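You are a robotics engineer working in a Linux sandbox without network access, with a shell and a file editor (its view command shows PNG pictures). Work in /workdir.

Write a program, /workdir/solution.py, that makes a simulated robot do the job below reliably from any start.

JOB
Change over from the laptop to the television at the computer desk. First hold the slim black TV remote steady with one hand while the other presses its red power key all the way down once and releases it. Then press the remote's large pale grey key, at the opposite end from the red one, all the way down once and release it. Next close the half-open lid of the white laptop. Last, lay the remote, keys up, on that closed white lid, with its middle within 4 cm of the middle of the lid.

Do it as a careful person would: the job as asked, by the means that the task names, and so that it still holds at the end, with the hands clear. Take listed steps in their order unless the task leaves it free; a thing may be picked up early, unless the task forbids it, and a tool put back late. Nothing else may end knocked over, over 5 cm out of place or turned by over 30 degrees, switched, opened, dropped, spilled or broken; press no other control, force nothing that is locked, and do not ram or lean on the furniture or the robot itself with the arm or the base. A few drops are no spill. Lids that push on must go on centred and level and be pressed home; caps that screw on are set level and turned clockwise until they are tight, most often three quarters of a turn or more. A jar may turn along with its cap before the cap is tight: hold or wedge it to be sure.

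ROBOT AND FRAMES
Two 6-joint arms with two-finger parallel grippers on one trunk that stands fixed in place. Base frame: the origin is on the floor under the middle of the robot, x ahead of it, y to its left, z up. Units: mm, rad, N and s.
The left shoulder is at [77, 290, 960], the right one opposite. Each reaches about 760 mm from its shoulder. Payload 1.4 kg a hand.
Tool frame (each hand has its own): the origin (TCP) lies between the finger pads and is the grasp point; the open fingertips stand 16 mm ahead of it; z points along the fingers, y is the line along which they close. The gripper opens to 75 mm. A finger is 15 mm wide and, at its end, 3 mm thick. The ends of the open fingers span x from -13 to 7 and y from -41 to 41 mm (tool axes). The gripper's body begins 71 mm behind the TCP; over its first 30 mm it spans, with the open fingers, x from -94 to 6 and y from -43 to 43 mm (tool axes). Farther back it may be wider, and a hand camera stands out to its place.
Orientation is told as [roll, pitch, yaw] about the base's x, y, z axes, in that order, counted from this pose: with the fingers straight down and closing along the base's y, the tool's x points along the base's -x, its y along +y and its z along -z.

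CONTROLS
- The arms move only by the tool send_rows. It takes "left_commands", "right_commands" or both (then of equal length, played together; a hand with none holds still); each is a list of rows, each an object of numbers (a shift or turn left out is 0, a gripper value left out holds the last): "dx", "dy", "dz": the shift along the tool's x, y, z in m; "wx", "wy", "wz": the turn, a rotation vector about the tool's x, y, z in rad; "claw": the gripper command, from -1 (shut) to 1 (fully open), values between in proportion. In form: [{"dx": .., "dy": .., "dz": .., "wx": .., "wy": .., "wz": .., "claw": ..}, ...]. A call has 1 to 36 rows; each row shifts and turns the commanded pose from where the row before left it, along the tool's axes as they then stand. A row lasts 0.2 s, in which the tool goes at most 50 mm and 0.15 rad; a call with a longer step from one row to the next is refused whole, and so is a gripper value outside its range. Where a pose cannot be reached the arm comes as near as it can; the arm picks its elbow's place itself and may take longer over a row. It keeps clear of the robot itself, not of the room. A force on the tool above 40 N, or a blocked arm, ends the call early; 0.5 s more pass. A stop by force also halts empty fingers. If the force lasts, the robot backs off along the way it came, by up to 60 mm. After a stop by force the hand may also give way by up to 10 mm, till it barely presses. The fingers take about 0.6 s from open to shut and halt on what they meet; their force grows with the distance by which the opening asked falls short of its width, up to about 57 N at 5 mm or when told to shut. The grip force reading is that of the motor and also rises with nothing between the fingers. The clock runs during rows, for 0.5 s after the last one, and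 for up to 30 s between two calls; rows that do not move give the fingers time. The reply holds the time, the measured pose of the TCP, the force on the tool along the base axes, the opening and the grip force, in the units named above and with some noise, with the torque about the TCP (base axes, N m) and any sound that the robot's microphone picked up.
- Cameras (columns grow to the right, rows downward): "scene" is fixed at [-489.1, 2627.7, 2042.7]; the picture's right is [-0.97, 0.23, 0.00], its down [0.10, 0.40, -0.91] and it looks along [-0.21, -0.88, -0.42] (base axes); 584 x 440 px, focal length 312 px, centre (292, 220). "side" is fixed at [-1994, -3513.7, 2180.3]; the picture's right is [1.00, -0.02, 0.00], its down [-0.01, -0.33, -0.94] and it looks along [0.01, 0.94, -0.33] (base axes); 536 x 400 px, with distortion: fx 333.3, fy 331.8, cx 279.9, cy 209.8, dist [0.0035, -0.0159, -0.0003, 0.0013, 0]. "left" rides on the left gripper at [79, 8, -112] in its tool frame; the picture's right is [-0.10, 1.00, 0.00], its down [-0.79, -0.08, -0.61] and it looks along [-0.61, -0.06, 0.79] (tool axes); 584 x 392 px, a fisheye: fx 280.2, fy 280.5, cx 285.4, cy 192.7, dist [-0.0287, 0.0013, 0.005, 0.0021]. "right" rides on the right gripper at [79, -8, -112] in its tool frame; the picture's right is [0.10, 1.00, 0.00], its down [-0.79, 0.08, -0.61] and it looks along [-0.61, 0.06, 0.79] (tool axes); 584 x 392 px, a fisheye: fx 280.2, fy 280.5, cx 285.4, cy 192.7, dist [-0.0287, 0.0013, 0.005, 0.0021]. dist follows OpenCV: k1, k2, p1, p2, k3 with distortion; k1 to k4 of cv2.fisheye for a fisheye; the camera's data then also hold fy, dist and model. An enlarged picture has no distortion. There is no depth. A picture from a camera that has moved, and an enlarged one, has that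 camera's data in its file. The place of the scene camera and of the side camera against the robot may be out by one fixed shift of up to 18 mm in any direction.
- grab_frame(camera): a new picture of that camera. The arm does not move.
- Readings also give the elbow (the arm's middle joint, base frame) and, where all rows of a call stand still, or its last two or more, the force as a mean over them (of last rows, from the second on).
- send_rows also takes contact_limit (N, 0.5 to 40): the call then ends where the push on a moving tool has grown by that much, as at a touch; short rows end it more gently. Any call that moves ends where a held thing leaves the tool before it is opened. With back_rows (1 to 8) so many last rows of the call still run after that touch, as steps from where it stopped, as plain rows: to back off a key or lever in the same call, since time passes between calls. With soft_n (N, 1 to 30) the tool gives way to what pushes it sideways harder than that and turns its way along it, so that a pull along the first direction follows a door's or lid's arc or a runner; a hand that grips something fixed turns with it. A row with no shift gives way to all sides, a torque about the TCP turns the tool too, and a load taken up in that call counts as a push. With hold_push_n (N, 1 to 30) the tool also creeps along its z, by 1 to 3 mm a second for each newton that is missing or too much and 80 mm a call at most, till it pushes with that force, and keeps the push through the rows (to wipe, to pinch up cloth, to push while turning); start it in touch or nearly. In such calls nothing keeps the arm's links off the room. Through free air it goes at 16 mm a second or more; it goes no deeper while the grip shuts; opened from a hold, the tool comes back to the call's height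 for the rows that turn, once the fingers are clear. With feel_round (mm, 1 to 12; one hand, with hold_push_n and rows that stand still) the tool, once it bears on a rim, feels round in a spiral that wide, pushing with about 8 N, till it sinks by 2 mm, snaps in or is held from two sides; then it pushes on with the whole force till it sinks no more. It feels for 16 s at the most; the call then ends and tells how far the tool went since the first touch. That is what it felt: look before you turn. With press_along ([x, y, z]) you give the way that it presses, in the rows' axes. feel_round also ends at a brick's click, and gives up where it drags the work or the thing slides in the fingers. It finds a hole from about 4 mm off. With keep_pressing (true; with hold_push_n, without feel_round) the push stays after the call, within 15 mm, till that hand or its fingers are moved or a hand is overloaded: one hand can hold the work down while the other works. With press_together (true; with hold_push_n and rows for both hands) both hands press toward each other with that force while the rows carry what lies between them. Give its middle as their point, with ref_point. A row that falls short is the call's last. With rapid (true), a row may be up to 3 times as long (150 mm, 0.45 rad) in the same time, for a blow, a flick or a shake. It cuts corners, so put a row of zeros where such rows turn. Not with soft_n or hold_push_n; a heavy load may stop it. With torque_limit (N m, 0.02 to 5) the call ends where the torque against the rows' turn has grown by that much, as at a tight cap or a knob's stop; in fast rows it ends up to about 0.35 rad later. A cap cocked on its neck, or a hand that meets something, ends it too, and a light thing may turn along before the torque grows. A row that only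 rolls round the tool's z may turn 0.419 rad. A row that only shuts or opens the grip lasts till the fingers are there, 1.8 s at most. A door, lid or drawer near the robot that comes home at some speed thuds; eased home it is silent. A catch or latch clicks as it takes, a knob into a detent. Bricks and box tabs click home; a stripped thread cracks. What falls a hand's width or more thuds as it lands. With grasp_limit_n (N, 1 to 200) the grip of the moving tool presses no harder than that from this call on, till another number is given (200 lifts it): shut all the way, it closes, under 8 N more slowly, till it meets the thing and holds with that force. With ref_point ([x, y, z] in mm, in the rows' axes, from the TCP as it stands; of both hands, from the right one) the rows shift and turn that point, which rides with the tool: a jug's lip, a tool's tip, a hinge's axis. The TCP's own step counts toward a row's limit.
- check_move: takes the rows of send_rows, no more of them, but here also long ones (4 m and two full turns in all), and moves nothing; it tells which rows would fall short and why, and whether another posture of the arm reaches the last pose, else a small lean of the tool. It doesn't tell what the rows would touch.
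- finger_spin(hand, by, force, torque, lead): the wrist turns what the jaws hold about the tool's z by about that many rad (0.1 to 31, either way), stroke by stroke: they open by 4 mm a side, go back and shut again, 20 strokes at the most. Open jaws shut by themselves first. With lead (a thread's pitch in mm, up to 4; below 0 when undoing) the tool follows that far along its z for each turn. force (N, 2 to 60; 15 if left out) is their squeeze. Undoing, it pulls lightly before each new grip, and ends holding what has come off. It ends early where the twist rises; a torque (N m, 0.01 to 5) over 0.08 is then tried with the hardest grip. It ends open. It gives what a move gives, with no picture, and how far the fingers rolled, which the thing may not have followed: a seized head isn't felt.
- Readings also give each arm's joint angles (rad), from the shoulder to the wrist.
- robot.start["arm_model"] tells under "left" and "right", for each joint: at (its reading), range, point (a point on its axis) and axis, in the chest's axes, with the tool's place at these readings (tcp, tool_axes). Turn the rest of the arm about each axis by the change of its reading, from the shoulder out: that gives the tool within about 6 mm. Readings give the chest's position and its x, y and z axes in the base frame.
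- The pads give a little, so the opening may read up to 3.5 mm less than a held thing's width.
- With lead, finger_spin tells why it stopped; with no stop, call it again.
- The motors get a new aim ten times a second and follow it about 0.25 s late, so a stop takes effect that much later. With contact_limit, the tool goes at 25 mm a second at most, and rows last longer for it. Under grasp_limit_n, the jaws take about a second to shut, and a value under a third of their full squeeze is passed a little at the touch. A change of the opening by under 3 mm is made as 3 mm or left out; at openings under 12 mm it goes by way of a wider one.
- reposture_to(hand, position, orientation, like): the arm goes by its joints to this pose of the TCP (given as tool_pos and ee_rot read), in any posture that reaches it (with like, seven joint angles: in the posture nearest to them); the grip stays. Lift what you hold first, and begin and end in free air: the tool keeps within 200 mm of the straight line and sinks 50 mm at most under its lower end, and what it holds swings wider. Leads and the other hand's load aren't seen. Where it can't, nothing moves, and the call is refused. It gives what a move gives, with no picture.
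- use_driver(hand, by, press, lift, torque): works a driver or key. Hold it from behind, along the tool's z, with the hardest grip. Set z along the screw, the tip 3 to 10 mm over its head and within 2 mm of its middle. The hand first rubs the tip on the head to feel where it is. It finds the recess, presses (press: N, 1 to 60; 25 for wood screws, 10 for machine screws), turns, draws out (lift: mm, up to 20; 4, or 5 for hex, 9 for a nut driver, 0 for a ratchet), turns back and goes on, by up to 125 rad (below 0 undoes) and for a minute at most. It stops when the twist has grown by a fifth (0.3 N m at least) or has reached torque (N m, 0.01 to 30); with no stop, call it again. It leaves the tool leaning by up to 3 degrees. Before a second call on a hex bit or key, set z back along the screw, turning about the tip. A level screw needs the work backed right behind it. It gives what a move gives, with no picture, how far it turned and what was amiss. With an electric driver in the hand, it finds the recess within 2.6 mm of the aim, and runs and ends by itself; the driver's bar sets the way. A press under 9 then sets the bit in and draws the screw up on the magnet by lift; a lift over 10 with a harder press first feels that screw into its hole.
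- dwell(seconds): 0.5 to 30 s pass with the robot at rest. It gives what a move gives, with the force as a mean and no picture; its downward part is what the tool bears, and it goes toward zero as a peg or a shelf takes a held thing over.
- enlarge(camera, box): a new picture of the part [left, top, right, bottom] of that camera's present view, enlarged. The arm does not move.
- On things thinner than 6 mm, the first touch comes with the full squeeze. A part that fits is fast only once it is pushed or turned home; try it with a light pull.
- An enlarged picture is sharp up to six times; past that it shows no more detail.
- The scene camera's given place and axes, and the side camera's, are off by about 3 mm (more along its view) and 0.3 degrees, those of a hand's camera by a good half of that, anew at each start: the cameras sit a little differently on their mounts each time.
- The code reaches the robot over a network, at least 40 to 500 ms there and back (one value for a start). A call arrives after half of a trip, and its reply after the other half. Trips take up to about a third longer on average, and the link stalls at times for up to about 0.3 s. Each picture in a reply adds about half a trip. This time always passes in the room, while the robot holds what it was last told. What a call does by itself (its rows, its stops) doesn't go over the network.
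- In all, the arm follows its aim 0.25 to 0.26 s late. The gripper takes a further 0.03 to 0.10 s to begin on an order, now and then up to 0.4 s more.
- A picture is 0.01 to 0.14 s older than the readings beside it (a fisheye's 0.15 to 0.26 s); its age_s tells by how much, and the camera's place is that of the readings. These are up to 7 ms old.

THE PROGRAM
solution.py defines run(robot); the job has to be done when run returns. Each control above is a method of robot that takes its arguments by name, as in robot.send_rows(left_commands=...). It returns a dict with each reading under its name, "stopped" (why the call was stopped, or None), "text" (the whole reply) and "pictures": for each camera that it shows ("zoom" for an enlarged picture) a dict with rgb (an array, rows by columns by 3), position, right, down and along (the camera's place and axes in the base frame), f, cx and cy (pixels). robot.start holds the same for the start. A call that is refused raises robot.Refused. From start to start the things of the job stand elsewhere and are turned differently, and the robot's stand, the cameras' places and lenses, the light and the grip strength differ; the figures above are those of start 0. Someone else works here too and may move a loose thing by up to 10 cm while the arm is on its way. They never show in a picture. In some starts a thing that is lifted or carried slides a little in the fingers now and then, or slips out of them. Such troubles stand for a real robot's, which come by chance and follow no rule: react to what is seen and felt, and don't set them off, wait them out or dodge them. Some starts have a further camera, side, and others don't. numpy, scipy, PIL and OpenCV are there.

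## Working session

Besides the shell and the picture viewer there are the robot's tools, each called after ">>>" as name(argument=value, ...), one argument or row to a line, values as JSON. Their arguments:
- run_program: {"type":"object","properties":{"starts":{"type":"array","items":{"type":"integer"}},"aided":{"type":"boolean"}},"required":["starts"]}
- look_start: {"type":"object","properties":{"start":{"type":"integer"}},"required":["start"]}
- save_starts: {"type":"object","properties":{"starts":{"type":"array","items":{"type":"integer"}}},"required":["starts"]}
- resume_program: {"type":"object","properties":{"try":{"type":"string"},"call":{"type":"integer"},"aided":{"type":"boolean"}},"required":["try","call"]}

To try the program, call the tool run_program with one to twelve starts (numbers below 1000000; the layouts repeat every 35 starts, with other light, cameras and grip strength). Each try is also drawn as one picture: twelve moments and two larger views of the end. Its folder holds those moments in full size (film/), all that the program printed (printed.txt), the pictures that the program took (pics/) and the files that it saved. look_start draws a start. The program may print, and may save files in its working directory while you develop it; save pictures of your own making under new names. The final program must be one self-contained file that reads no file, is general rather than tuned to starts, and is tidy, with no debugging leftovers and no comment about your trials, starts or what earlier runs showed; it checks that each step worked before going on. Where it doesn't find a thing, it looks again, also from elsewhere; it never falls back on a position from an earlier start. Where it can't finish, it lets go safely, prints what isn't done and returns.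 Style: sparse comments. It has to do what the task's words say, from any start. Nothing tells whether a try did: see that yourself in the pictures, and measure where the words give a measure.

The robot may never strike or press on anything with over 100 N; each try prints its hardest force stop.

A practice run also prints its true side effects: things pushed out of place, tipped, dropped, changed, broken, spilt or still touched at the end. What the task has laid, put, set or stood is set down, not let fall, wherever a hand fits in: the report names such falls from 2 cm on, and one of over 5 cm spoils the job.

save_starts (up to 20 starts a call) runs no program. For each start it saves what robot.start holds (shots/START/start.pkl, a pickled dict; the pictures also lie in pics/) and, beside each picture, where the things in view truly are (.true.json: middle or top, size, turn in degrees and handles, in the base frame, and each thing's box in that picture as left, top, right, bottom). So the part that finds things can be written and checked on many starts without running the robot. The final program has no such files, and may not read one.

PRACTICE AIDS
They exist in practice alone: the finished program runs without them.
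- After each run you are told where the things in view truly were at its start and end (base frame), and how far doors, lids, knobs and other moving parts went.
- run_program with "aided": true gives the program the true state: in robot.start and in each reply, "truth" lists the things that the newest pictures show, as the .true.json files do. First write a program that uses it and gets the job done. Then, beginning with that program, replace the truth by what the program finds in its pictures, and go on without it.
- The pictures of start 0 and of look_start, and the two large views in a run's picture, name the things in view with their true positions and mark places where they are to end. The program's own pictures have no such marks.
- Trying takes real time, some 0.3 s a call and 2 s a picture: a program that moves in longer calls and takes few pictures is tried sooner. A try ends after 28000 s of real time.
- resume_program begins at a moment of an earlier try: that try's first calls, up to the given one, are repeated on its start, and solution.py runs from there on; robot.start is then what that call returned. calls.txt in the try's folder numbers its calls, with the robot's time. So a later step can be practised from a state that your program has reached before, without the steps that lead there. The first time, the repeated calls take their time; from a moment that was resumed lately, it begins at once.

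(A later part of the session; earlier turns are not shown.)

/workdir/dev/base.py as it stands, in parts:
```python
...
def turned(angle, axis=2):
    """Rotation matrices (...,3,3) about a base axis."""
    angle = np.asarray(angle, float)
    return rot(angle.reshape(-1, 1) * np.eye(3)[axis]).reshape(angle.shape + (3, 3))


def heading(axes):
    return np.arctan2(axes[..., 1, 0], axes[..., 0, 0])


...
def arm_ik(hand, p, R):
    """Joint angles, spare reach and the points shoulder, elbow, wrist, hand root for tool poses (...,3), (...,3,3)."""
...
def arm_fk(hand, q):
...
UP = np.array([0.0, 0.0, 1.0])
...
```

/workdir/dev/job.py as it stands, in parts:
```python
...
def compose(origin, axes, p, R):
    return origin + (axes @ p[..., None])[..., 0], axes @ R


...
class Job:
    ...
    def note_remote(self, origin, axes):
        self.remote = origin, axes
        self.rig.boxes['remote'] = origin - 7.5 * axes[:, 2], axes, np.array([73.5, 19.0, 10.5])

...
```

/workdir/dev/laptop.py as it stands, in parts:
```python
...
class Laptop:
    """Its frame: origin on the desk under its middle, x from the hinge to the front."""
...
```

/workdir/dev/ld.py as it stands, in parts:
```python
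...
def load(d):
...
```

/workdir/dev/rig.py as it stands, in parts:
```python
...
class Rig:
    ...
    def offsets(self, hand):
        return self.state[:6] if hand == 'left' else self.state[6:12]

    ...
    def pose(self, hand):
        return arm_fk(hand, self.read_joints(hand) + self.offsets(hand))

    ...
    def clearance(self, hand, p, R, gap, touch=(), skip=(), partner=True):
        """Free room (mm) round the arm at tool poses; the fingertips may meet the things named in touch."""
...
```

```bash
cd /workdir && cat dev/mock.py dev/rep.py dev/calls.py dev/show.py dev/mockall.sh; ls; ls runs 2>/dev/null | tail -20
```

```text
"""Kinematic stand-in for the robot with faked perception, to test the planning."""
import pickle,sys,time,os,traceback
for _f in ('base','cam','remote','laptop','outline','rig','job','layouts'): exec(open(f'/workdir/dev/{_f}.py').read())
np.set_printoptions(precision=1,suppress=True,linewidth=200)
class Mock:
    class Refused(Exception): pass
    def __init__(s,i,seed=None):
        s.start=pickle.load(open(f'/workdir/shots/{i}/start.pkl','rb'));s.T=truth(i);c,a=desk(i)
        s.T['grey mouse pad']=dict(name='grey mouse pad',centre=list(c)+[741],yaw=np.degrees(a)-3)
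        s.aim={h:[np.array(s.start[h+'_tool_pos']),rpy_matrix(s.start[h+'_ee_rot'])] for h in SIDE}
        s.q={h:joints(h,*s.aim[h]) for h in SIDE};s.gap={h:75. for h in SIDE}
        r=s.T['tv remote'];s.rem=[np.r_[r['centre'][:2],760.],turned(np.radians(r['yaw']-90))];s.held=None
        l=s.T['white laptop'];f=np.array(l['centre'])-s.T['white laptop lid']['pivot'];s.lap=Laptop(*l['centre'][:2],math.atan2(f[1],f[0]),0.78)
        s.obst={'mouse':(np.r_[to_base(i,[9,-62]),760],turned(a),np.array([30,50,18])),'bottle':(np.r_[to_base(i,[117,46]),874],turned(a),np.array([36,36,132]))}
        if seed is not None:
            g=np.random.default_rng(seed+i)
            while True:
                d=g.uniform(-100,100,2);o=s.rem[0]+np.r_[d,0];A=turned(g.uniform(-.4,.4))@s.rem[1];b=o+REMOTE_BALLS@A.T
                if 50<np.linalg.norm(d)<100 and min(box_distance(b,x).min() for x in list(s.obst.values())+[s.lap.base_box()])>18 and to_desk(i,b[:,:2])[:,0].min()>-225: break
            s.rem=[o,A]
        s.n=0;s.notes=[];s.down={};s.presses=[];s.low={};s.rows=0
    def truths(s):
        s.T['white laptop lid']['now']=np.degrees(s.lap.angle);return list(s.T.values())
    def note(s,tag,**kw): s.notes.append((tag,kw))
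    def rep(s,text=''):
        r=dict(s.start);r['text']=text;r['stopped']=None
        for h in SIDE:
            p,R=arm_fk(h,s.q[h]);r[h+'_tool_pos']=list(p);r[h+'_ee_rot']=list(Rotation.from_matrix(R@DOWN).as_euler('xyz'));r[h+'_finger_gap']=s.gap[h]
        return r
    def send_rows(s,**kw):
        s.n+=1;text=''
        for h in SIDE:
            rows=kw.get(h+'_commands') or [];assert len(rows)<=36
            for w in rows:
                s.rows+=1
                d=np.array([w.get(k,0) for k in('dx','dy','dz')])*1000;a=np.array([w.get(k,0) for k in('wx','wy','wz')])
                assert np.linalg.norm(d)<=50 and np.linalg.norm(a)<=.15
                A=s.aim[h];A[0]=A[0]+A[1]@d;A[1]=A[1]@rot(a);q=joints(h,*A)
                s.q[h]=q-np.clip(q-s.q[h],-PLAY,PLAY);p,R=arm_fk(h,s.q[h]);tip=p+R@TIP
                fl=LID_TOP if s.lap.covers(tip) else MAT_TOP
                if s.held and s.held[0]==h: z=(p+R@s.held[1])[2];up=(775 if s.lap.covers(s.rem[0]) else 760)-z
                elif s.gap[h]<5 and (np.abs((tip-s.rem[0])@s.rem[1])[:2]<(80,25)).all(): up=761-tip[2]
                else: up=fl-tip[2]
                if up>0:
                    P,B=arm_fk(h,s.q[h]+1e-5*np.eye(6));J=(P+B@TIP-tip)[:,2]/1e-5;g=J/STIFFNESS
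                    s.q[h]=s.q[h]+g*up/(g@J);p,R=arm_fk(h,s.q[h]);tip=p+R@TIP
                if 'claw' in w:
                    s.gap[h]=(w['claw']+1)*37.5;l=(tip-s.rem[0])@s.rem[1]
                    if s.gap[h]<38 and abs(l[0])<70 and abs(l[1])<12 and l[2]<-3: s.gap[h]=37;s.held=h,R.T@(s.rem[0]-p),R.T@s.rem[1]
                    elif s.held and s.held[0]==h: s.held=None;s.rem=[np.r_[s.rem[0][:2],775. if s.lap.covers(s.rem[0]) else 760.],turned(heading(s.rem[1]))]
                if s.held and s.held[0]==h:
                    s.rem=[p+R@s.held[1],R@s.held[2]];s.rem[0][2]=max(s.rem[0][2],760)
                for nm,k in(('red',RED_KEY),('grey',GREY_KEY)):
                    l=(tip-s.rem[0])@s.rem[1]-k;dn=s.gap[h]<5 and abs(l[0])<8+20*s.down.get((h,nm),0) and abs(l[1])<9+20*s.down.get((h,nm),0) and l[2]<0
                    if dn!=s.down.get((h,nm),False): text+='heard: click\n'*int(dn);s.down[h,nm]=dn;s.presses+=[(nm,h[0],bool(s.held))]*int(dn)
                l=(tip-s.lap.centre)@s.lap.axes-HINGE
                if s.gap[h]<5 and abs(l[1])<156 and 20<np.hypot(l[0],l[2])<200 and l[0]>0: s.lap.angle=min(s.lap.angle,max(0,math.atan2(l[2]-4,l[0])))
                C,r,m=arm_balls(h,p,R,s.gap[h]);C2,r2,_=arm_balls(other(h),*arm_fk(other(h),s.q[other(h)]),s.gap[other(h)])
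                D={n:(box_distance(C,b)-r).min() for n,b in s.obst.items()};D['arm']=(cdist(C,C2)-r[:,None]-r2).min();D['joint']=m*100;D['wall']=min((box_distance(C[:-k],b)-r[:-k]).min() for b,k in BODY)
                D['lid']=(box_distance(C,s.lap.lid_box())-r)[4:].min() if s.lap.angle>.05 else 99
                if s.held: D['rem']=min(box_distance(s.rem[0]+REMOTE_BALLS@s.rem[1].T,b).min() for b in s.obst.values())-10
                for n in D:
                    if D[n]<min(0,s.low.get(n,0)-3) and 'v' in os.environ.get('V',''): print('  ',n,round(D[n]),'call',s.n,h,p,np.degrees(s.q[h]),[f.name for f in traceback.extract_stack()][2:-1])
                    s.low[n]=min(s.low.get(n,999),round(D[n]))
        return s.rep(text)
    def grab_frame(s,camera): return dict(pictures={camera:s.start['pictures'][camera]})
def _spot(self,hand,near,reach=85.):
    m=self.rig.robot;p,R=self.rig.pose(hand);o,A=m.rem;m.looks=getattr(m,'looks',0)+1
    if np.linalg.norm(near-o)>130: return None
    v=self.rig.lens[hand].moved(p,R)
    if self.rig.gap(hand)>5:
        uv=v.project(o+np.r_[SMALL_KEYS,[RED_KEY,GREY_KEY]]@A.T);ok=(uv[:,1]>8)&(uv[:,1]<260)
        if ok[:21].sum()<9 or not ok[21:].any(): return None
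    elif past_fingers(v.project(o+SMALL_KEYS@A.T)).mean()<.45: return None
    return v,o.copy(),A.copy()
Job.spot_remote=_spot
Job.scan_for_remote=lambda self,hand:self.see_remote(hand,self.rig.robot.rem[0])
def _shape(self,name,edges,low,high):
    self.look_out();m=self.rig.robot;p=m.T['grey mouse pad'];m.cur=m;global CUR;CUR=m
    return np.r_[p['centre'][:2],np.radians(p['yaw'])] if name=='mat' else np.r_[m.lap.centre[:2],m.lap.yaw,np.clip(m.lap.angle,low[3],high[3])]
Job.find_shape=_shape;Job.laptop_moved=lambda *a:False
mouse_box=lambda *a:(CUR.obst['mouse'][0],CUR.obst['mouse'][1],np.array([38.,52,20]))
if __name__=='__main__':
    seed=int(sys.argv[1]) or None
    for i in (map(int,sys.argv[2:]) if sys.argv[2:] else range(35)):
        m=Mock(i,seed);t=time.time();run(m)
        N=lambda tag:[k for n,k in m.notes if n==tag]
        print(i,'off',round(np.linalg.norm((m.rem[0]-m.lap.centre)[:2])),''.join('%s/%s%d '%(p[0][0],p[1],p[2]) for p in m.presses),'plan',' '.join('%d%s%d%d'%(k['score'],k['plan'][0][0],bool(k['plan'][2]),k['plan'][3]) for k in N('plan')),'pr',*['%d@%d/%d'%(k['room'],round(k['tilt']),k['reach']) for k in N('press')],
          'lid',[(k['hand'][0],round(k['worth'])) for k in N('lid')],'lay',[((k['hand'] or '-')[0],round(max(k['worth'],-999)),k['short']) for k in N('lay')],' '.join('%s%d'%(k[0],v) for k,v in m.low.items()),m.n,m.looks,'%.0fs'%(time.time()-t),flush=True)
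"""Compact report of runs: clicks per press, sounds, stops, plans, least room."""
import sys,glob
src=open('/workdir/dev/audit.py').read();exec(src[:src.index("if __name__")])
for pat in sys.argv[1:]:
  for d in sorted(glob.glob('/workdir/runs/'+pat+'*')):
    run=d.split('/')[-1];L=pickle.load(open(d+'/log.pkl','rb'));o=[];n=0;c=0
    for name,kw,r in L:
        if name=='note':
            if kw=='plan': o.append('P%s%d%d'%(r['plan'][0][0],bool(r['plan'][2]),r['plan'][3]))
            if kw=='press': o.append('key%d@%d/%d'%(r['room'],r['tilt'],r['reach']))
            if kw=='down+': o.append('(%.0f %.0f %.0f)'%tuple(r['at']))
            if kw=='up': o.append('x%d'%(r['clicks']-c));c=r['clicks']
            if kw=='lid': o.append('lid'+r['hand'][0])
            if kw=='moved': o.append('mv%d/%d%%'%(r['far'],r['share']))
            if kw=='lay': o.append('lay'+(r['hand'] or '-')[0])
            if kw=='off': o.append('off%d'%r['off'])
            if kw=='spot' and r['pose'] is None: o.append('?')
            if kw=='shape' and r['share']<62: o.append('%s%d%%'%(r['name'],r['share']))
            continue
        n+=name!='start';t=r.get('text','')
        if r.get('stopped'): o.append('[%d STOP %s]'%(n,r['stopped'][:40]))
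        o+=['[%d %s]'%(n,l[7:]) for l in t.split('\n') if l.startswith('heard') and 'click' not in l]
        if 'out of reach' in t: o.append('[%d reach]'%n)
    low,out=audit(run);print(run,*o,'|',' '.join('%s%d'%(k[0],v) for k,v in low.items()),*out[:4],open(d+'/printed.txt').read().strip())
import sys
exec(open('/workdir/dev/all.py').read())
L=load('/workdir/runs/'+sys.argv[1]);a,b=int(sys.argv[2]),int(sys.argv[3]);n=0
for name,kw,r in L:
    if name=='note':
        if a<=n<=b and kw not in('follow','view','plan'): print('    note',kw,r)
        if a<=n<=b and kw=='follow' and len(sys.argv)>4: print('    want',np.degrees(r['want']),'err',np.degrees(r['q1']-r['want']))
        continue
    n+=name!='start'
    if a<=n<=b:
        if name=='send_rows':
            h='left' if 'left_commands' in kw else 'right'
            print(n,h,len(kw[h+'_commands']),'t%.0f'%r['time'],np.array(r[h+'_tool_pos']),np.degrees(joints(h,np.array(r[h+'_tool_pos']),rpy_matrix(r[h+'_ee_rot']))).round(),'F',np.array(r[h+'_force']).round(),r[h+'_finger_gap'],r['stopped'] or '',[l for l in r['text'].split('\n') if not l.startswith(('left','right','chest','time','head'))] or '')
        else: print(n,name,kw.get('camera'),[os.path.basename(p['file']) for p in r['pics'].values()])
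import sys,pickle,glob,numpy as np
np.set_printoptions(precision=1,suppress=True,linewidth=220)
d='/workdir/runs/'+sys.argv[1];L=pickle.load(open(d+'/log.pkl','rb'))
want=sys.argv[2].split(',') if len(sys.argv)>2 else None
n=0;T={}
def f(v):
    if isinstance(v,(float,np.floating)): return '%.1f'%v
    if isinstance(v,(tuple,list)): return '('+' '.join(map(f,v))+')'
    return str(v)
for name,kw,r in L:
    if name=='note':
        if not want or kw in want: print(n,kw,' '.join(k+'='+f(v) for k,v in r.items()))
        continue
    n+=name!='start'
    x=[l for l in r.get('text','').split('\n') if l.startswith('heard')]
    if (r.get('stopped') or (x and 'click' not in x[0]) or (x and x[0].count('click')>1)): print(n,name,'t=%.0f'%r.get('time',0),r.get('stopped'),x)
cd /workdir; timeout 1500 python3 dev/mock.py $1 $(seq 0 2 34) > tmp/m0.txt 2>&1 & cd /workdir; timeout 1500 python3 dev/mock.py $1 $(seq 1 2 34) > tmp/m1.txt 2>&1; wait; cat tmp/m0.txt tmp/m1.txt > tmp/mall.txt
build.sh
dev
dev_old
k.py
mont.py
pics
runs
shots
solution.py
start0
study.py
t.py
t2.py
tab.py
tmp
026_start12
026_start13
026_start50
027_start12
027_start41
027_start50
028_start70
028_start72
028_start76
028_start78
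028_start79
028_start84
029_start71
029_start73
029_start74
029_start75
029_start77
029_start80
029_start82
029_start86
```

```bash
cd /workdir && cat dev/cam.py dev/remote.py dev/laptop.py dev/outline.py
```

```text
class View:
    """A picture with its camera; points are in the base frame."""

    def __init__(self, pic):
        self.rgb = np.asarray(pic['rgb'])
        self.place = np.array(pic['position'], float)
        u, _, vt = np.linalg.svd(np.array([pic['right'], pic['down'], pic['along']], float).T)
        self.axes = u @ vt
        self.f = np.array([pic['f'], pic.get('fy', pic['f'])], float)
        self.centre = np.array([pic['cx'], pic['cy']], float) - 0.5
        self.dist = np.asarray(pic['dist'], float) if pic.get('model') == 'fisheye' else None

    def moved(self, shift, turn):
        view = copy.copy(self)
        view.place, view.axes = shift + turn @ self.place, turn @ self.axes
        return view

    def bend(self, t):
        return t * (1 + sum(k * t ** (2 * i + 2) for i, k in enumerate(self.dist)))

    def project(self, points):
        c = (points - self.place) @ self.axes
        if self.dist is None:
            return self.centre + self.f * c[..., :2] / np.maximum(c[..., 2:], 1e-3)
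        r = np.hypot(c[..., 0], c[..., 1])[..., None] + 1e-9
        return self.centre + self.f * c[..., :2] / r * self.bend(np.minimum(np.arctan2(r, c[..., 2:]), 1.5))

    def rays(self, pixels):
        xy = (np.asarray(pixels, float) - self.centre) / self.f
        r = np.linalg.norm(xy, axis=-1, keepdims=True) + 1e-9
        if self.dist is None:
            t = np.arctan(r)
        else:
            t = r.copy()
            for _ in range(5):
                t += r - self.bend(t)
        return np.concatenate([xy / r * np.sin(t), np.cos(t)], -1) @ self.axes.T

    def on_plane(self, pixels, z):
        d = self.rays(pixels)
        return self.place + d * (z - self.place[2]) / np.minimum(d[..., 2:], -1e-3)


def sample(image, uv):
    """Bilinear values of an image at pixel places (...,2); 0 outside."""
    flat = np.clip(uv, -50, 5000).astype(np.float32).reshape(-1, 2)
    n = len(flat)
    flat = np.concatenate([flat, np.zeros((-n % 1024, 2), np.float32)]).reshape(-1, 1024, 2)
    out = cv2.remap(image, flat, None, cv2.INTER_LINEAR)
    return out.reshape(-1, *image.shape[2:])[:n].reshape(uv.shape[:-1] + image.shape[2:])


def past_fingers(uv):
    """Whether a hand's camera sees the room, not its shut fingers, at pixel places (...,2)."""
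    u, v = np.abs(uv[..., 0] - 285), uv[..., 1]
    return (v > 4) & (np.hypot(u, v - 192) < 275) & (v < np.minimum(145 + 1.5 * u, 270))


# The remote's frame: origin in the middle of its top face, x from the red key to the grey one, z up.
RED_KEY, GREY_KEY = np.array([-56.0, 0.0, 3.2]), np.array([55.0, 0.0, 3.2])
SMALL_KEYS = np.array([(12.0 * i - 1.2, 11.0 * j, 0.0) for i in range(-3, 4) for j in (-1, 0, 1)])
GRAIN = 0.5
KEY_PATCH = np.meshgrid(*[np.arange(-10, 11, dtype=np.float32) * GRAIN] * 2)


def redness(rgb):
    r, g, b = np.moveaxis(rgb.astype(np.float32), -1, 0)
    return (r - g - 1.2 * np.abs(g - b)) / (r + 15.0)


def key_spots(view, z):
    """Pairs (key, place on the plane z) for patches like the red or the grey key, the likeliest first."""
    grey = view.rgb.mean(-1).astype(np.float32)
    wide = 2 * int(np.clip(12 * view.f[0] / abs(view.place[2] - z), 4, 60)) + 1
    around = cv2.morphologyEx(cv2.GaussianBlur(grey, (0, 0), 1), cv2.MORPH_OPEN, np.ones((wide, wide), np.uint8))
    pale = (grey > 1.6 * around + 25) & (view.rgb.min(-1) > 0.6 * view.rgb.max(-1))
    ring = np.array([(math.cos(a), math.sin(a), 0) for a in np.arange(0, 6.28, 0.4)]) * 13.0
    spots = []
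    for key, mask, bias in ((RED_KEY, redness(view.rgb) > 0.27, 0.0), (GREY_KEY, pale, 0.25)):
        n, labels, stats, centres = cv2.connectedComponentsWithStats(mask.astype(np.uint8))
        for i in np.flatnonzero(stats[:, 4] > 3)[1:]:
            p, px, py = view.on_plane(centres[i] + np.array([[0, 0], [1, 0], [0, 1]]), z)
            area = stats[i, 4] * np.linalg.norm(np.cross(px - p, py - p))
            if 25 < area < 650 and view.rays(centres[i])[2] < -0.2 and stats[i, 4] > 0.3 * stats[i, 2] * stats[i, 3]:
                dim = np.percentile(sample(grey, view.project(p + ring)), 60) / view.rgb[labels == i][:, 0].mean()
                spots.append((dim + bias + 0.2 * abs(math.log(area / 130)), key, p))
    return [(key, p) for cost, key, p in sorted(spots, key=lambda s: s[0]) if cost < 0.95 or key is RED_KEY]


def plane_picture(view, image, origin, axes, half):
    x, y = np.meshgrid(*(np.arange(-h, h + 1e-6, GRAIN) for h in half))
    return sample(image, view.project(origin + np.stack([x, y], -1) @ axes[:, :2].T))


def disc_likeness(flat):
    r = np.hypot(*KEY_PATCH)
    dot = np.clip(3.7 - r, 0, 1) - 0.3 * np.exp(-(r - 3.9) ** 2)
    flat = cv2.GaussianBlur(flat, (0, 0), 0.8) + 1e-3 * (np.indices(flat.shape).sum(0) % 2).astype(np.float32)
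    return cv2.matchTemplate(cv2.copyMakeBorder(flat, *[10] * 4, cv2.BORDER_REPLICATE), dot, cv2.TM_CCOEFF_NORMED)


def ring_likeness(flat):
    """In glare and in shade the small keys show by their outlines alone."""
    x, y = KEY_PATCH
    r = np.hypot(x, y) + 1e-3
    ring = np.exp(-(r - 3.4) ** 2)
    flat = cv2.GaussianBlur(flat, (0, 0), 0.8)
    gx, gy = cv2.Sobel(flat, -1, 1, 0), cv2.Sobel(flat, -1, 0, 1)
    size = np.hypot(gx, gy) + 1e-6
    radial = (cv2.filter2D((gx ** 2 - gy ** 2) / size, -1, ring * (x ** 2 - y ** 2) / r ** 2)
              + cv2.filter2D(2 * gx * gy / size, -1, ring * 2 * x * y / r ** 2))
    return radial / cv2.filter2D(size + 0.02, -1, (r < 5) * (0.75 * ring + 0.15))


def solve_pose(view, model, pixels, origin, axes, z):
    def pose(v):
        return origin + v[:3], rot(v[3:] / 100) @ axes

    def misfit(v):
        p, R = pose(v)
        scale = np.linalg.norm(p - view.place) / view.f[0]
        err = (view.project(p + model @ R.T) - pixels).ravel() * scale / 0.15
        return np.r_[err, R[:2, 2] / 0.08, (p[2] - z) / 30.0]

    fit = least_squares(misfit, np.zeros(6), loss='soft_l1', max_nfev=40)
    return (*pose(fit.x), np.linalg.norm(fit.fun[:-3].reshape(-1, 2), axis=1) * 0.15)


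def fit_remote(view, anchor, spot, z, likeness):
    """Worth, origin and axes of a fit to the small keys, searched for around a large key; None if they are not there."""
    light = np.log(view.rgb.mean(-1) + 4.0).astype(np.float32)
    like = np.clip(likeness(plane_picture(view, light, spot, np.eye(3), (125, 125))), 0, 0.75)
    like = cv2.dilate(like, np.ones((3, 3), np.uint8))
    az, stretch, shear, dx, dy = np.float32(grid(np.radians(np.arange(0, 360, 1.5)), np.arange(0.8, 1.26, 0.025),
                                                 (-0.12, 0, 0.12), (-2.0, 0, 2.0), (-2.0, 0, 2.0)))[..., None]
    rel = (SMALL_KEYS - anchor).astype(np.float32)
    a, b = stretch * rel[:, 0] + shear * rel[:, 1] + dx, np.sqrt(stretch) * rel[:, 1] + dy
    xy = np.stack([a * np.cos(az) - b * np.sin(az), a * np.sin(az) + b * np.cos(az)], -1)
    best = sample(like, (xy + 125) / GRAIN).sum(-1).argmax()
    axes = turned(az[best, 0])
    pixels = view.project(spot + np.c_[xy[best], np.zeros(len(rel))])
    origin, axes, _ = solve_pose(view, SMALL_KEYS, pixels, spot - axes @ anchor, axes, z)
    for reach in (8, 5, 4):
        top = origin + axes[:, 2] * SMALL_KEYS[0, 2]
        like = likeness(plane_picture(view, light, top, axes, (50, 25)))
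        model, found = [], []
        for key in SMALL_KEYS:
            i, j = np.round((key[:2] + (50, 25)) / GRAIN).astype(int) - reach
            patch = like[j:j + 2 * reach + 1, i:i + 2 * reach + 1]
            v, u = np.unravel_index(patch.argmax(), patch.shape)
            if patch[v, u] > 0.45 and 0 < min(u, v) and max(u, v) < 2 * reach:
                lines = patch[v, u - 1:u + 2], patch[v - 1:v + 2, u]
                peak = np.array([i + u, j + v]) + [0.5 * (w[0] - w[2]) / (w[0] - 2 * w[1] + w[2] - 1e-9) for w in lines]
                model.append(key)
                found.append(top + axes[:, :2] @ (peak * GRAIN - (50, 25)))
        if len(model) < 9:
            return None
        origin, axes, miss = solve_pose(view, np.array(model), view.project(np.array(found)), origin, axes, z)
    to_key = origin + axes @ anchor - view.place
    off_spot = np.linalg.norm(np.cross(to_key, unit(spot - view.place)))
    beside = np.abs(np.array(model)[miss < 0.6, 0] - anchor[0]) < 25
    if len(beside) < 9 or (anchor is GREY_KEY and beside.sum() < 2) or off_spot > 4.5 or axes[2, 2] < 0.93 or abs(origin[2] - z) > 60:
        return None
    return len(beside) - 8 * np.sqrt((miss ** 2).mean()), origin, axes


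def remote_pose(view, z):
    """Origin and axes of the remote in a close view, or None."""
    for key, spot in key_spots(view, z + 2)[:4]:
        fits = [fit for likeness in (disc_likeness, ring_likeness) if (fit := fit_remote(view, key, spot, z, likeness))]
        if fits:
            return max(fits, key=lambda fit: fit[0])[1:]
    return None


BASE_TOP, LID_TOP, HINGE, LID_LENGTH = 750.0, 757.0, np.array([-99.5, 0.0, 13.0]), 202.0
LAPTOP_HALF, MAT_HALF = np.array([102.5, 156.0]), np.array([220.0, 137.5])


class Laptop:
    """Its frame: origin on the desk under its middle, x from the hinge to the front."""

    def __init__(self, x, y, yaw, angle):
        self.centre, self.yaw, self.angle, self.axes = np.array([x, y, DESK]), yaw, angle, turned(yaw)

    def shut(self):
        return self.angle == 0

    def covers(self, place):
        return (np.abs((place[:2] - self.centre[:2]) @ self.axes[:2, :2]) < LAPTOP_HALF).all()

    def on_lid(self, radius, along, angle, above=0.0):
        """Places over the lid's outer face."""
        r, u, a, d = np.broadcast_arrays(radius, along, angle, above + 4.0)
        local = np.stack([r * np.cos(a) - d * np.sin(a), u, r * np.sin(a) + d * np.cos(a)], -1)
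        return self.centre + (HINGE + local) @ self.axes.T

    def base_box(self):
        return self.centre + 5 * UP, self.axes, np.r_[LAPTOP_HALF, 5.0]

    def lid_box(self, angle=None):
        angle = self.angle if angle is None else angle
        return self.on_lid(LID_LENGTH / 2, 0, angle, -3), self.axes @ turned(-angle, 1), np.r_[LAPTOP_HALF, 3.0]


def rim(half, step):
    """Points round a rectangle, and their outward normals."""
    points, normals = [], []
    for axis, side in zip(*grid((0, 1), (-1, 1))):
        count = round(2 * half[1 - axis] / step)
        along = (np.arange(count) + 0.5) / count * 2 - 1
        points.append(np.roll(np.c_[0 * along + side, along], axis, 1) * half)
        normals.append(np.roll(np.c_[0 * along + side, 0 * along], axis, 1))
    return np.concatenate(points), np.concatenate(normals)


def level(xy, z):
    return np.concatenate([xy, np.broadcast_to(z, xy.shape[:-1])[..., None]], -1)


class Sight:
    """A hand camera's view past the shut fingers, as log brightness and paleness."""

    def __init__(self, view):
        self.view, free = view, past_fingers(np.dstack(np.indices(view.rgb.shape[:2])[::-1]))
        colour = np.log(cv2.GaussianBlur(view.rgb.astype(np.float32), (0, 0), 0.7) + 4)
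        red, green, blue = np.moveaxis(colour, -1, 0)
        self.image = np.dstack([green - np.percentile(green[free], 90), green - red, blue - green, free]).astype(np.float32)

    def across(self, poses, inner, outer):
        """Brightness inside an outline at poses (x, y, yaw), the steps in brightness and colour over it, and where it is seen."""
        a, b = (sample(self.image, self.view.project(points @ np.swapaxes(turned(poses[:, 2]), 1, 2) + level(poses[:, None, :2], DESK)))
                for points in (inner, outer))
        return (a[..., 0], *np.moveaxis(a - b, -1, 0)[:3], np.minimum(a[..., 3], b[..., 3]) > 0.99)


def laptop_edges(sight, poses, band):
    """Evidence for each piece of the outline of laptops (x, y, yaw, lid angle), and its weight."""
    points, normals = rim(LAPTOP_HALF, 52)
    tilt = turned(-poses[:, 3], 1)
    inner, outer = (np.concatenate([np.tile(level(xy, 6.0), (len(poses), 1, 1)),
                                    HINGE + level(xy + (LID_LENGTH / 2, 0), 1.0) @ np.swapaxes(tilt, 1, 2)], 1)
                    for xy in (points - band * normals, points + band * normals))
    light, brighter, greener, bluer, seen = sight.across(poses, inner, outer)
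    eye = (sight.view.place - level(poses[:, None, :2], DESK)) @ turned(poses[:, 2])
    for a, b in ((eye - 6 * UP, outer - 6 * UP), ((eye - HINGE) @ tilt - (LID_LENGTH / 2, 0, 0), (outer - HINGE) @ tilt - (LID_LENGTH / 2, 0, 0))):
        reach = a[..., 2:] / (a[..., 2:] - b[..., 2:] + 1e-6)
        seen &= (np.abs(a + reach * (b - a))[..., :2] > LAPTOP_HALF).any(-1) | (reach[..., 0] < 0)
    edge = np.clip(np.maximum(np.minimum(greener / 0.08, 0.5 + bluer / 0.2), brighter / 0.4), 0, 1) * np.clip(light / 0.3 + 3.5, 0, 1)
    return edge, seen * np.minimum(0.5 + poses[:, 3:], 1)


def mat_edges(sight, poses, band):
    points, normals = rim(MAT_HALF, 45)
    _, brighter, greener, bluer, seen = sight.across(poses, level(points - band * normals, 2.0), level(points + band * normals, 2.0))
    return np.clip(np.minimum(-brighter / 0.5, bluer / 0.15), 0, 1), seen


def mouse_box(sight, mat, remote_box):
    """A box round the largest compact dark thing on the mat other than the remote, or None. Shadows are less dark."""
    centre, axes = mat
    local = level(np.dstack(np.meshgrid(np.arange(-206, 90, 2.0), np.arange(-130, 131, 2.0))), 16.0)
    points = centre + local @ axes.T
    light, _, _, seen = np.moveaxis(sample(sight.image, sight.view.project(points)), -1, 0)
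    usable = (seen > 0.99) & (box_distance(points, remote_box) > 14)
    shade = usable * (cv2.blur(light * usable, (71, 71)) / (cv2.blur(np.float32(usable), (71, 71)) + 1e-6) - light)
    dark = cv2.morphologyEx(np.uint8(shade > 0.26), cv2.MORPH_OPEN, np.ones((2, 2)))
    count, labels = cv2.connectedComponents(cv2.morphologyEx(dark, cv2.MORPH_CLOSE, np.ones((11, 11))))
    for blob in sorted((labels == i for i in range(1, count)), key=lambda blob: -(shade[blob] > 0.6).sum()):
        low, high = local[blob].min(0), local[blob].max(0)
        if shade[blob].max() > 0.6 and (np.abs((high - low)[:2] - 90) < 45).all():
            return centre + axes @ (low + high) / 2, axes, (high - low) / 2 + (0, 0, 20)
    return None


def climb(edges, sights, poses, spread, band, low, high):
    """The pose, among those given and others tried round the best of them, whose outline the pictures bear out best."""
    for step in range(9):
        poses = np.clip(poses, low, high)
        worth = np.concatenate([sum(((edge - 0.3) * weight).sum(1) for edge, weight in (edges(sight, part, band) for sight in sights))
                                for part in np.array_split(poses, 1 + len(poses) // 4000)])
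        best = poses[np.argsort(-worth)[:max(150 >> step, 10)]]
        poses = np.r_[best, best[RNG.integers(len(best), size=900)] + RNG.normal(size=(900, len(spread))) * spread * 0.75 ** step]
    return best[0]


def find_outline(edges, sights, low, high, count=30000):
    """Pose of an outline within bounds, and the share of it that is borne out. Each view has its own error, so their fits are averaged."""
    spread = np.array([14.0, 14.0, 0.08, 0.08])[:len(low)]
    wide = np.where(np.arange(len(low)) == 2, 0.3, 0)
    bounds = low - wide, high + wide
    rough = climb(edges, sights, RNG.uniform(low, high, (count, len(low))), spread, 11.0, *bounds)
    fits, weights, shares = [], [], []
    for sight in sights:
        fits.append(climb(edges, [sight], rough[None], spread / 2, 5.0, np.maximum(bounds[0], rough - 2 * spread), np.minimum(bounds[1], rough + 2 * spread)))
        edge, weight = edges(sight, fits[-1][None], 5.0)
        weights.append((edge * weight).sum() ** 2 + 1e-6)
        shares.append((edge * weight).sum() / (weight.sum() + 2))
    return np.average(fits, 0, weights), np.average(shares, 0, weights)
```

```bash
cd /workdir && python3 dev/calls.py 029_start86 30 110 | cut -c1-220; python3 dev/show.py 029_start86 plan | cut -c1-400 | grep -v '^ ' 
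```

```text
30 right 5 t47 [ 348.6 -180.8  769.1] [ 25.  19. 139.   2. -16.  50.] F [ 0. -1.  2.] 60.1  
31 right 3 t48 [ 347.8 -181.9  768. ] [ 25.  19. 139.   1. -16.  49.] F [-0.  0.  2.] 39.4  
32 enlarge right ['038_zoom.png']
    note spot {'hand': 'right', 'pose': (array([ 360.2, -212.7,  760.9]), array([[ 0.9,  0.4,  0. ],
       [-0.4,  0.9,  0. ],
       [-0. , -0. ,  1. ]]))}
33 right 2 t50 [ 348.1 -181.8  783.6] [ 25.  16. 138.   6. -15.  49.] F [ 0.  0. -4.] 39.4  
34 enlarge right ['040_zoom.png']
    note spot {'hand': 'right', 'pose': (array([ 361. , -212. ,  775.9]), array([[ 0.9,  0.4,  0. ],
       [-0.4,  0.9, -0. ],
       [-0. ,  0. ,  1. ]]))}
35 right 7 t53 [ 323.8 -188.1  785.5] [ 22.   9. 148.  -6.   1.   5.] F [ 2.  2. -2.] 39.4  
36 enlarge right ['042_zoom.png']
    note spot {'hand': 'right', 'pose': (array([ 338.9, -193.4,  775.3]), array([[ 1. , -0.3,  0. ],
       [ 0.3,  1. ,  0. ],
       [-0. ,  0. ,  1. ]]))}
37 right 7 t55 [ 297.1 -201.9  786. ] [ 17.   3. 155.  -6.  15. -29.] F [ 4.  1. -4.] 39.4  
38 enlarge right ['045_zoom.png']
    note spot {'hand': 'right', 'pose': (array([ 300.9, -190. ,  775.8]), array([[ 0.6, -0.8, -0. ],
       [ 0.8,  0.6, -0. ],
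       [ 0. , -0. ,  1. ]]))}
39 right 2 t57 [ 296.8 -200.7  777.4] [ 18.   7. 154.  -6.  15. -29.] F [ 0.  0. -1.] 39.4  
40 right 3 t58 [ 296.9 -200.7  771.8] [ 18.   8. 154.  -7.  15. -29.] F [-3. -2.  3.] 39.4  
41 right 3 t60 [ 296.9 -200.9  771.2] [ 18.   9. 154.  -8.  15. -28.] F [-4. -2.  7.] 39.4  
    note set {'at': array([-1.2, -0.4,  0.9]), 'push': 1.2}
42 right 3 t61 [ 297.3 -200.7  771.4] [ 18.   9. 154.  -7.  15. -28.] F [-3. -1.  5.] 39.4  
43 enlarge right ['051_zoom.png']
    note spot {'hand': 'right', 'pose': (array([ 301.6, -189. ,  761.4]), array([[ 0.6, -0.8, -0. ],
       [ 0.8,  0.6, -0. ],
       [ 0. , -0. ,  1. ]]))}
44 right 3 t63 [ 298.  -200.3  771.2] [ 18.   9. 154.  -8.  15. -28.] F [-3. -1.  3.] 60.5  
45 right 6 t65 [ 302.  -199.9  845.3] [ 17.  -8. 147.  16.  15. -29.] F [ 0. -1. -2.] 60.5  
46 enlarge right ['054_zoom.png']
    note spot {'hand': 'right', 'pose': (array([ 304.2, -187.7,  762. ]), array([[ 0.6, -0.8, -0. ],
       [ 0.8,  0.6, -0. ],
       [ 0. ,  0. ,  1. ]]))}
47 right 24 t72 [ 322.8 -326.8 1106.7] [ -8. -16.  91.  72.   4.  -1.] F [-4.  2. -4.] 60.5  
48 left 36 t80 [ 346.3 -159.9  832.8] [-51.  60.  51.  57. -38.  75.] F [-8. 10. -0.] 0.0  
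49 left 1 t81 [ 346.5 -159.9  833. ] [-51.  60.  51.  57. -38.  75.] F [-5.  6.  1.] 0.0  
50 left 3 t83 [ 346.9 -159.1  831.3] [-51.  60.  51.  57. -38.  75.] F [ 4. -2.  1.] 59.7  
51 enlarge left ['061_zoom.png']
    note spot {'hand': 'left', 'pose': (array([ 267. , -263.1,  761.6]), array([[ 0.6, -0.8, -0. ],
       [ 0.8,  0.6,  0. ],
       [-0. , -0. ,  1. ]]))}
52 left 6 t86 [ 345.5 -158.4  903.7] [-51.  59.  36.  72. -39.  76.] F [0. 1. 0.] 59.7  
53 enlarge left ['064_zoom.png']
    note spot {'hand': 'left', 'pose': (array([ 265.5, -265. ,  760.2]), array([[ 0.6, -0.8, -0. ],
       [ 0.8,  0.6,  0. ],
       [-0. , -0. ,  1. ]]))}
54 left 2 t93 [ 345.5 -158.4  903.3] [-51.  59.  36.  72. -39.  76.] F [-2.  4. -0.] 59.7  
55 enlarge left ['067_zoom.png']
    note spot {'hand': 'left', 'pose': (array([ 265. , -264.8,  759.9]), array([[ 0.6, -0.8,  0. ],
       [ 0.8,  0.6, -0. ],
       [ 0. ,  0. ,  1. ]]))}
56 left 2 t99 [ 345.7 -158.6  903.3] [-51.  60.  35.  73. -39.  76.] F [-4.  4. -1.] 59.7  
57 enlarge left ['070_zoom.png']
    note spot {'hand': 'left', 'pose': (array([ 265.2, -264.7,  760.1]), array([[ 0.6, -0.8, -0. ],
       [ 0.8,  0.6,  0. ],
       [-0. , -0. ,  1. ]]))}
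58 left 2 t108 [ 345.5 -158.7  903. ] [-51.  60.  35.  73. -39.  76.] F [-3.  2.  0.] 59.7  
59 enlarge left ['073_zoom.png']
    note spot {'hand': 'left', 'pose': (array([ 265.4, -264.8,  760.1]), array([[ 0.6, -0.8,  0. ],
       [ 0.8,  0.6, -0. ],
       [-0. ,  0. ,  1. ]]))}
60 left 2 t116 [ 345.4 -158.8  902.8] [-51.  60.  35.  73. -39.  76.] F [-2.  3. -0.] 59.7  
61 enlarge left ['076_zoom.png']
    note spot {'hand': 'left', 'pose': (array([ 265.5, -264.7,  760.2]), array([[ 0.6, -0.8,  0. ],
       [ 0.8,  0.6, -0. ],
       [ 0. ,  0. ,  1. ]]))}
62 left 2 t124 [ 345.3 -159.1  902.7] [-51.  60.  35.  73. -39.  76.] F [-2.  3.  0.] 59.7  
63 enlarge left ['079_zoom.png']
    note spot {'hand': 'left', 'pose': (array([ 265.7, -264.7,  760.1]), array([[ 0.6, -0.8,  0. ],
       [ 0.8,  0.6, -0. ],
       [-0. ,  0. ,  1. ]]))}
64 left 2 t134 [ 345.2 -159.1  902.5] [-51.  60.  35.  73. -39.  76.] F [-3.  2. -1.] 59.7  
65 enlarge left ['082_zoom.png']
    note spot {'hand': 'left', 'pose': (array([ 265.6, -264.8,  760.2]), array([[ 0.6, -0.8,  0. ],
       [ 0.8,  0.6,  0. ],
       [-0. ,  0. ,  1. ]]))}
66 left 2 t141 [ 345.1 -159.1  902.3] [-51.  60.  35.  73. -39.  76.] F [-2.  2. -0.] 59.7  
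67 enlarge left ['085_zoom.png']
    note spot {'hand': 'left', 'pose': (array([ 265.7, -264.8,  760.2]), array([[ 0.6, -0.8,  0. ],
       [ 0.8,  0.6,  0. ],
       [-0. , -0. ,  1. ]]))}
68 left 36 t158 [ 330.5  313.  1103.1] [  4. -11.  88.  75.  -4.   7.] F [ 4. -0.  4.] 59.7  
69 left 4 t159 [ 303.6  334.3 1103.9] [  8. -17.  92.  75.  -1.   1.] F [ 1. -0.  0.] 59.7  
70 right 22 t164 [ 309.5 -215.5  826.2] [ 21.  13. 127.  36.   3. -28.] F [-1. -0.  1.] 60.5  
71 enlarge right ['090_zoom.png']
    note spot {'hand': 'right', 'pose': (array([ 267.7, -260.8,  759.6]), array([[ 0.6, -0.8,  0. ],
       [ 0.8,  0.6,  0. ],
       [-0. ,  0. ,  1. ]]))}
72 right 6 t167 [ 313.  -210.7  788.8] [ 22.  19. 129.  27.   3. -27.] F [-0. -0.  2.] 60.5  
73 enlarge right ['093_zoom.png']
    note spot {'hand': 'right', 'pose': (array([ 267.4, -260.9,  758.7]), array([[ 0.6, -0.8, -0. ],
       [ 0.8,  0.6,  0. ],
       [ 0. , -0. ,  1. ]]))}
74 right 5 t169 [ 313.7 -210.1  758.9] [ 22.  25. 131.  20.   3. -27.] F [0. 0. 2.] 60.5  
75 right 3 t170 [ 313.3 -209.9  758.9] [ 22.  25. 131.  20.   3. -26.] F [-0.  0.  2.] 39.4  
76 enlarge right ['096_zoom.png']
    note spot {'hand': 'right', 'pose': (array([ 266. , -262.4,  759.6]), array([[ 0.6, -0.8, -0. ],
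       [ 0.8,  0.6,  0. ],
       [ 0. , -0. ,  1. ]]))}
77 right 2 t172 [ 314.1 -209.1  775.4] [ 22.  22. 129.  25.   3. -27.] F [ 0.  0. -2.] 39.4  
78 enlarge right ['098_zoom.png']
    note spot {'hand': 'right', 'pose': None}
79 right 4 t174 [ 317.  -160.   775.2] [ 29.  26. 122.  27.   4. -19.] F [-3. -1.  0.] 39.4  
80 enlarge right ['100_zoom.png']
    note spot {'hand': 'right', 'pose': None}
81 right 2 t176 [ 317.2 -161.5  766.4] [ 29.  28. 123.  25.   3. -19.] F [ 0. -0.  1.] 39.4  
82 right 3 t177 [ 317.2 -160.8  759.9] [ 29.  29. 123.  24.   3. -19.] F [ 1. -0.  2.] 39.4  
83 right 2 t178 [ 317.5 -160.7  759.4] [ 30.  29. 123.  23.   3. -19.] F [ 2. -0.  5.] 39.4  
    note set {'at': array([0.8, 0.2, 0.3]), 'push': 1.2}
84 right 2 t179 [ 317.6 -161.1  759.5] [ 29.  29. 123.  24.   3. -19.] F [-1.  0.  3.] 39.4  
85 enlarge right ['106_zoom.png']
    note spot {'hand': 'right', 'pose': (array([ 272.7, -215.6,  760.2]), array([[ 0.6, -0.8, -0. ],
       [ 0.8,  0.6, -0. ],
       [ 0. , -0. ,  1. ]]))}
86 right 3 t181 [ 317.3 -161.4  759.1] [ 29.  29. 123.  24.   3. -19.] F [-2. -1.  3.] 60.5  
87 right 6 t183 [ 317.4 -163.2  831.8] [ 29.  18. 118.  40.   3. -19.] F [ 1. -1. -3.] 60.5  
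88 enlarge right ['109_zoom.png']
    note spot {'hand': 'right', 'pose': (array([ 274.1, -215.7,  759.7]), array([[ 0.6, -0.8, -0.1],
       [ 0.8,  0.6,  0. ],
       [ 0. , -0.1,  1. ]]))}
89 right 22 t189 [ 318.5 -324.2 1109.5] [ -8. -16.  91.  73.   3.  -0.] F [ 1.  2. -1.] 60.5  
23 plan score=60.3 plan=(right ([-31.5   0.    0.7] [[-0.9  0.   0.4]
46 plan score=70.3 plan=(left ([44.3 -0.  -0.5] [[ 0.8 -0.  -0.6]
53 plan score=60.6 plan=(left ([56.3 -0.  -0.5] [[ 0.8 -0.  -0.6]
55 plan score=60.5 plan=(left ([56.3 -0.  -0.5] [[ 0.8 -0.  -0.6]
57 plan score=58.6 plan=(left ([56.3 -0.  -0.5] [[ 0.8 -0.  -0.6]
59 plan score=59.4 plan=(left ([56.3 -0.  -0.5] [[ 0.8 -0.  -0.6]
61 plan score=59.5 plan=(left ([56.3 -0.  -0.5] [[ 0.8 -0.  -0.6]
63 plan score=59.0 plan=(left ([56.3 -0.  -0.5] [[ 0.8 -0.  -0.6]
65 plan score=60.2 plan=(left ([56.3 -0.  -0.5] [[ 0.8 -0.  -0.6]
67 plan score=58.2 plan=(right ([45.  0.  0.] [[-1.  0.  0.]
```

```bash
cd /workdir && cat dev/all.py && cat > tmp/r86.py <<'EOF'
import pickle
for _f in ('base','cam','remote','laptop','outline','rig','job'): exec(open(f'/workdir/dev/{_f}.py').read())
np.set_printoptions(precision=1,suppress=True,linewidth=200)
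L=pickle.load(open('/workdir/runs/029_start86/log.pkl','rb'))
st=pickle.load(open('/workdir/shots/16/start.pkl','rb'))
class R:
    start=st
    def note(s,*a,**k): pass
job=Job(R());rig=job.rig;n=0
for name,kw,r in L:
    if name=='note':
        if kw=='boxes': rig.boxes=dict(r['boxes']);job.mat=r['mat']
        if kw=='view': rig.state=r['state']
        if kw=='shape' and r['name']=='laptop': job.laptop=Laptop(*r['pose'])
        if kw=='spot' and r['pose']: job.note_remote(*r['pose'])
        if kw=='plan':
            plan=r['plan']
            if n>=53: break
        continue
    n+=name!='start'
    if name=='send_rows': rig.reading=r
hand,grip,shift,keep=plan
print(hand,shift,keep,job.remote[0],np.degrees(rig.offsets('left')))
for h in (0,28,65):
    p,Rm=compose(job.remote[0],turned(heading(job.remote[1])),*grip);p=p+h*UP
    q,spare,_=arm_ik(hand,p,Rm)
    print(h,p,np.degrees(q),spare,rig.clearance(hand,p,Rm,60.),rig.clearance(hand,p,Rm,60.,touch=('desk',),skip=('remote',),partner=False), arm_ik(hand,*arm_fk(hand,q-rig.offsets(hand)))[1])
print('start',rig.clearance(hand,*rig.pose(hand),60.))
for k in rig.boxes:
    print(k,rig.clearance(hand,p,Rm,60.,skip=set(rig.boxes)-{k},partner=False))
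print(rig.clearance(hand,p,Rm,60.,skip=set(rig.boxes),partner=True))
EOF
python3 tmp/r86.py
```

```text
for _f in ('base','cam','remote','ld','layouts'): exec(open(f'/workdir/dev/{_f}.py').read())
np.set_printoptions(precision=1,suppress=True,linewidth=200)
joints=lambda h,p,R:arm_ik(h,p,R)[0]
left (array([ 271.8, -215.7,  760. ]), np.float64(0.0008587004973925616)) True [ 265.5 -265.   760.2] [-1.   0.5  0.8  1.8 -0.3  0.3]
0 [ 301.7 -221.9  759.7] [-58.2  78.4  31.4  55.6 -37.6  66.8] 6.094716515297762 3.7752119871063314 12.633333378315495 5.580000026989296
28 [ 301.7 -221.9  787.7] [-58.2  77.   27.8  60.6 -37.6  66.8] 3.852506466043792 -3.698766823179843 -3.698766823179843 3.4451849765230236
65 [ 301.7 -221.9  824.7] [-58.2  79.8  13.8  71.8 -37.6  66.8] -1.423623349024183 -100.0 -100.0 0.011416583389973312
start 19.11332516963123
desk -100.0
remote -100.0
back -100.0
rear -100.0
base -100.0
lid -100.0
mouse -100.0
-100.0
```

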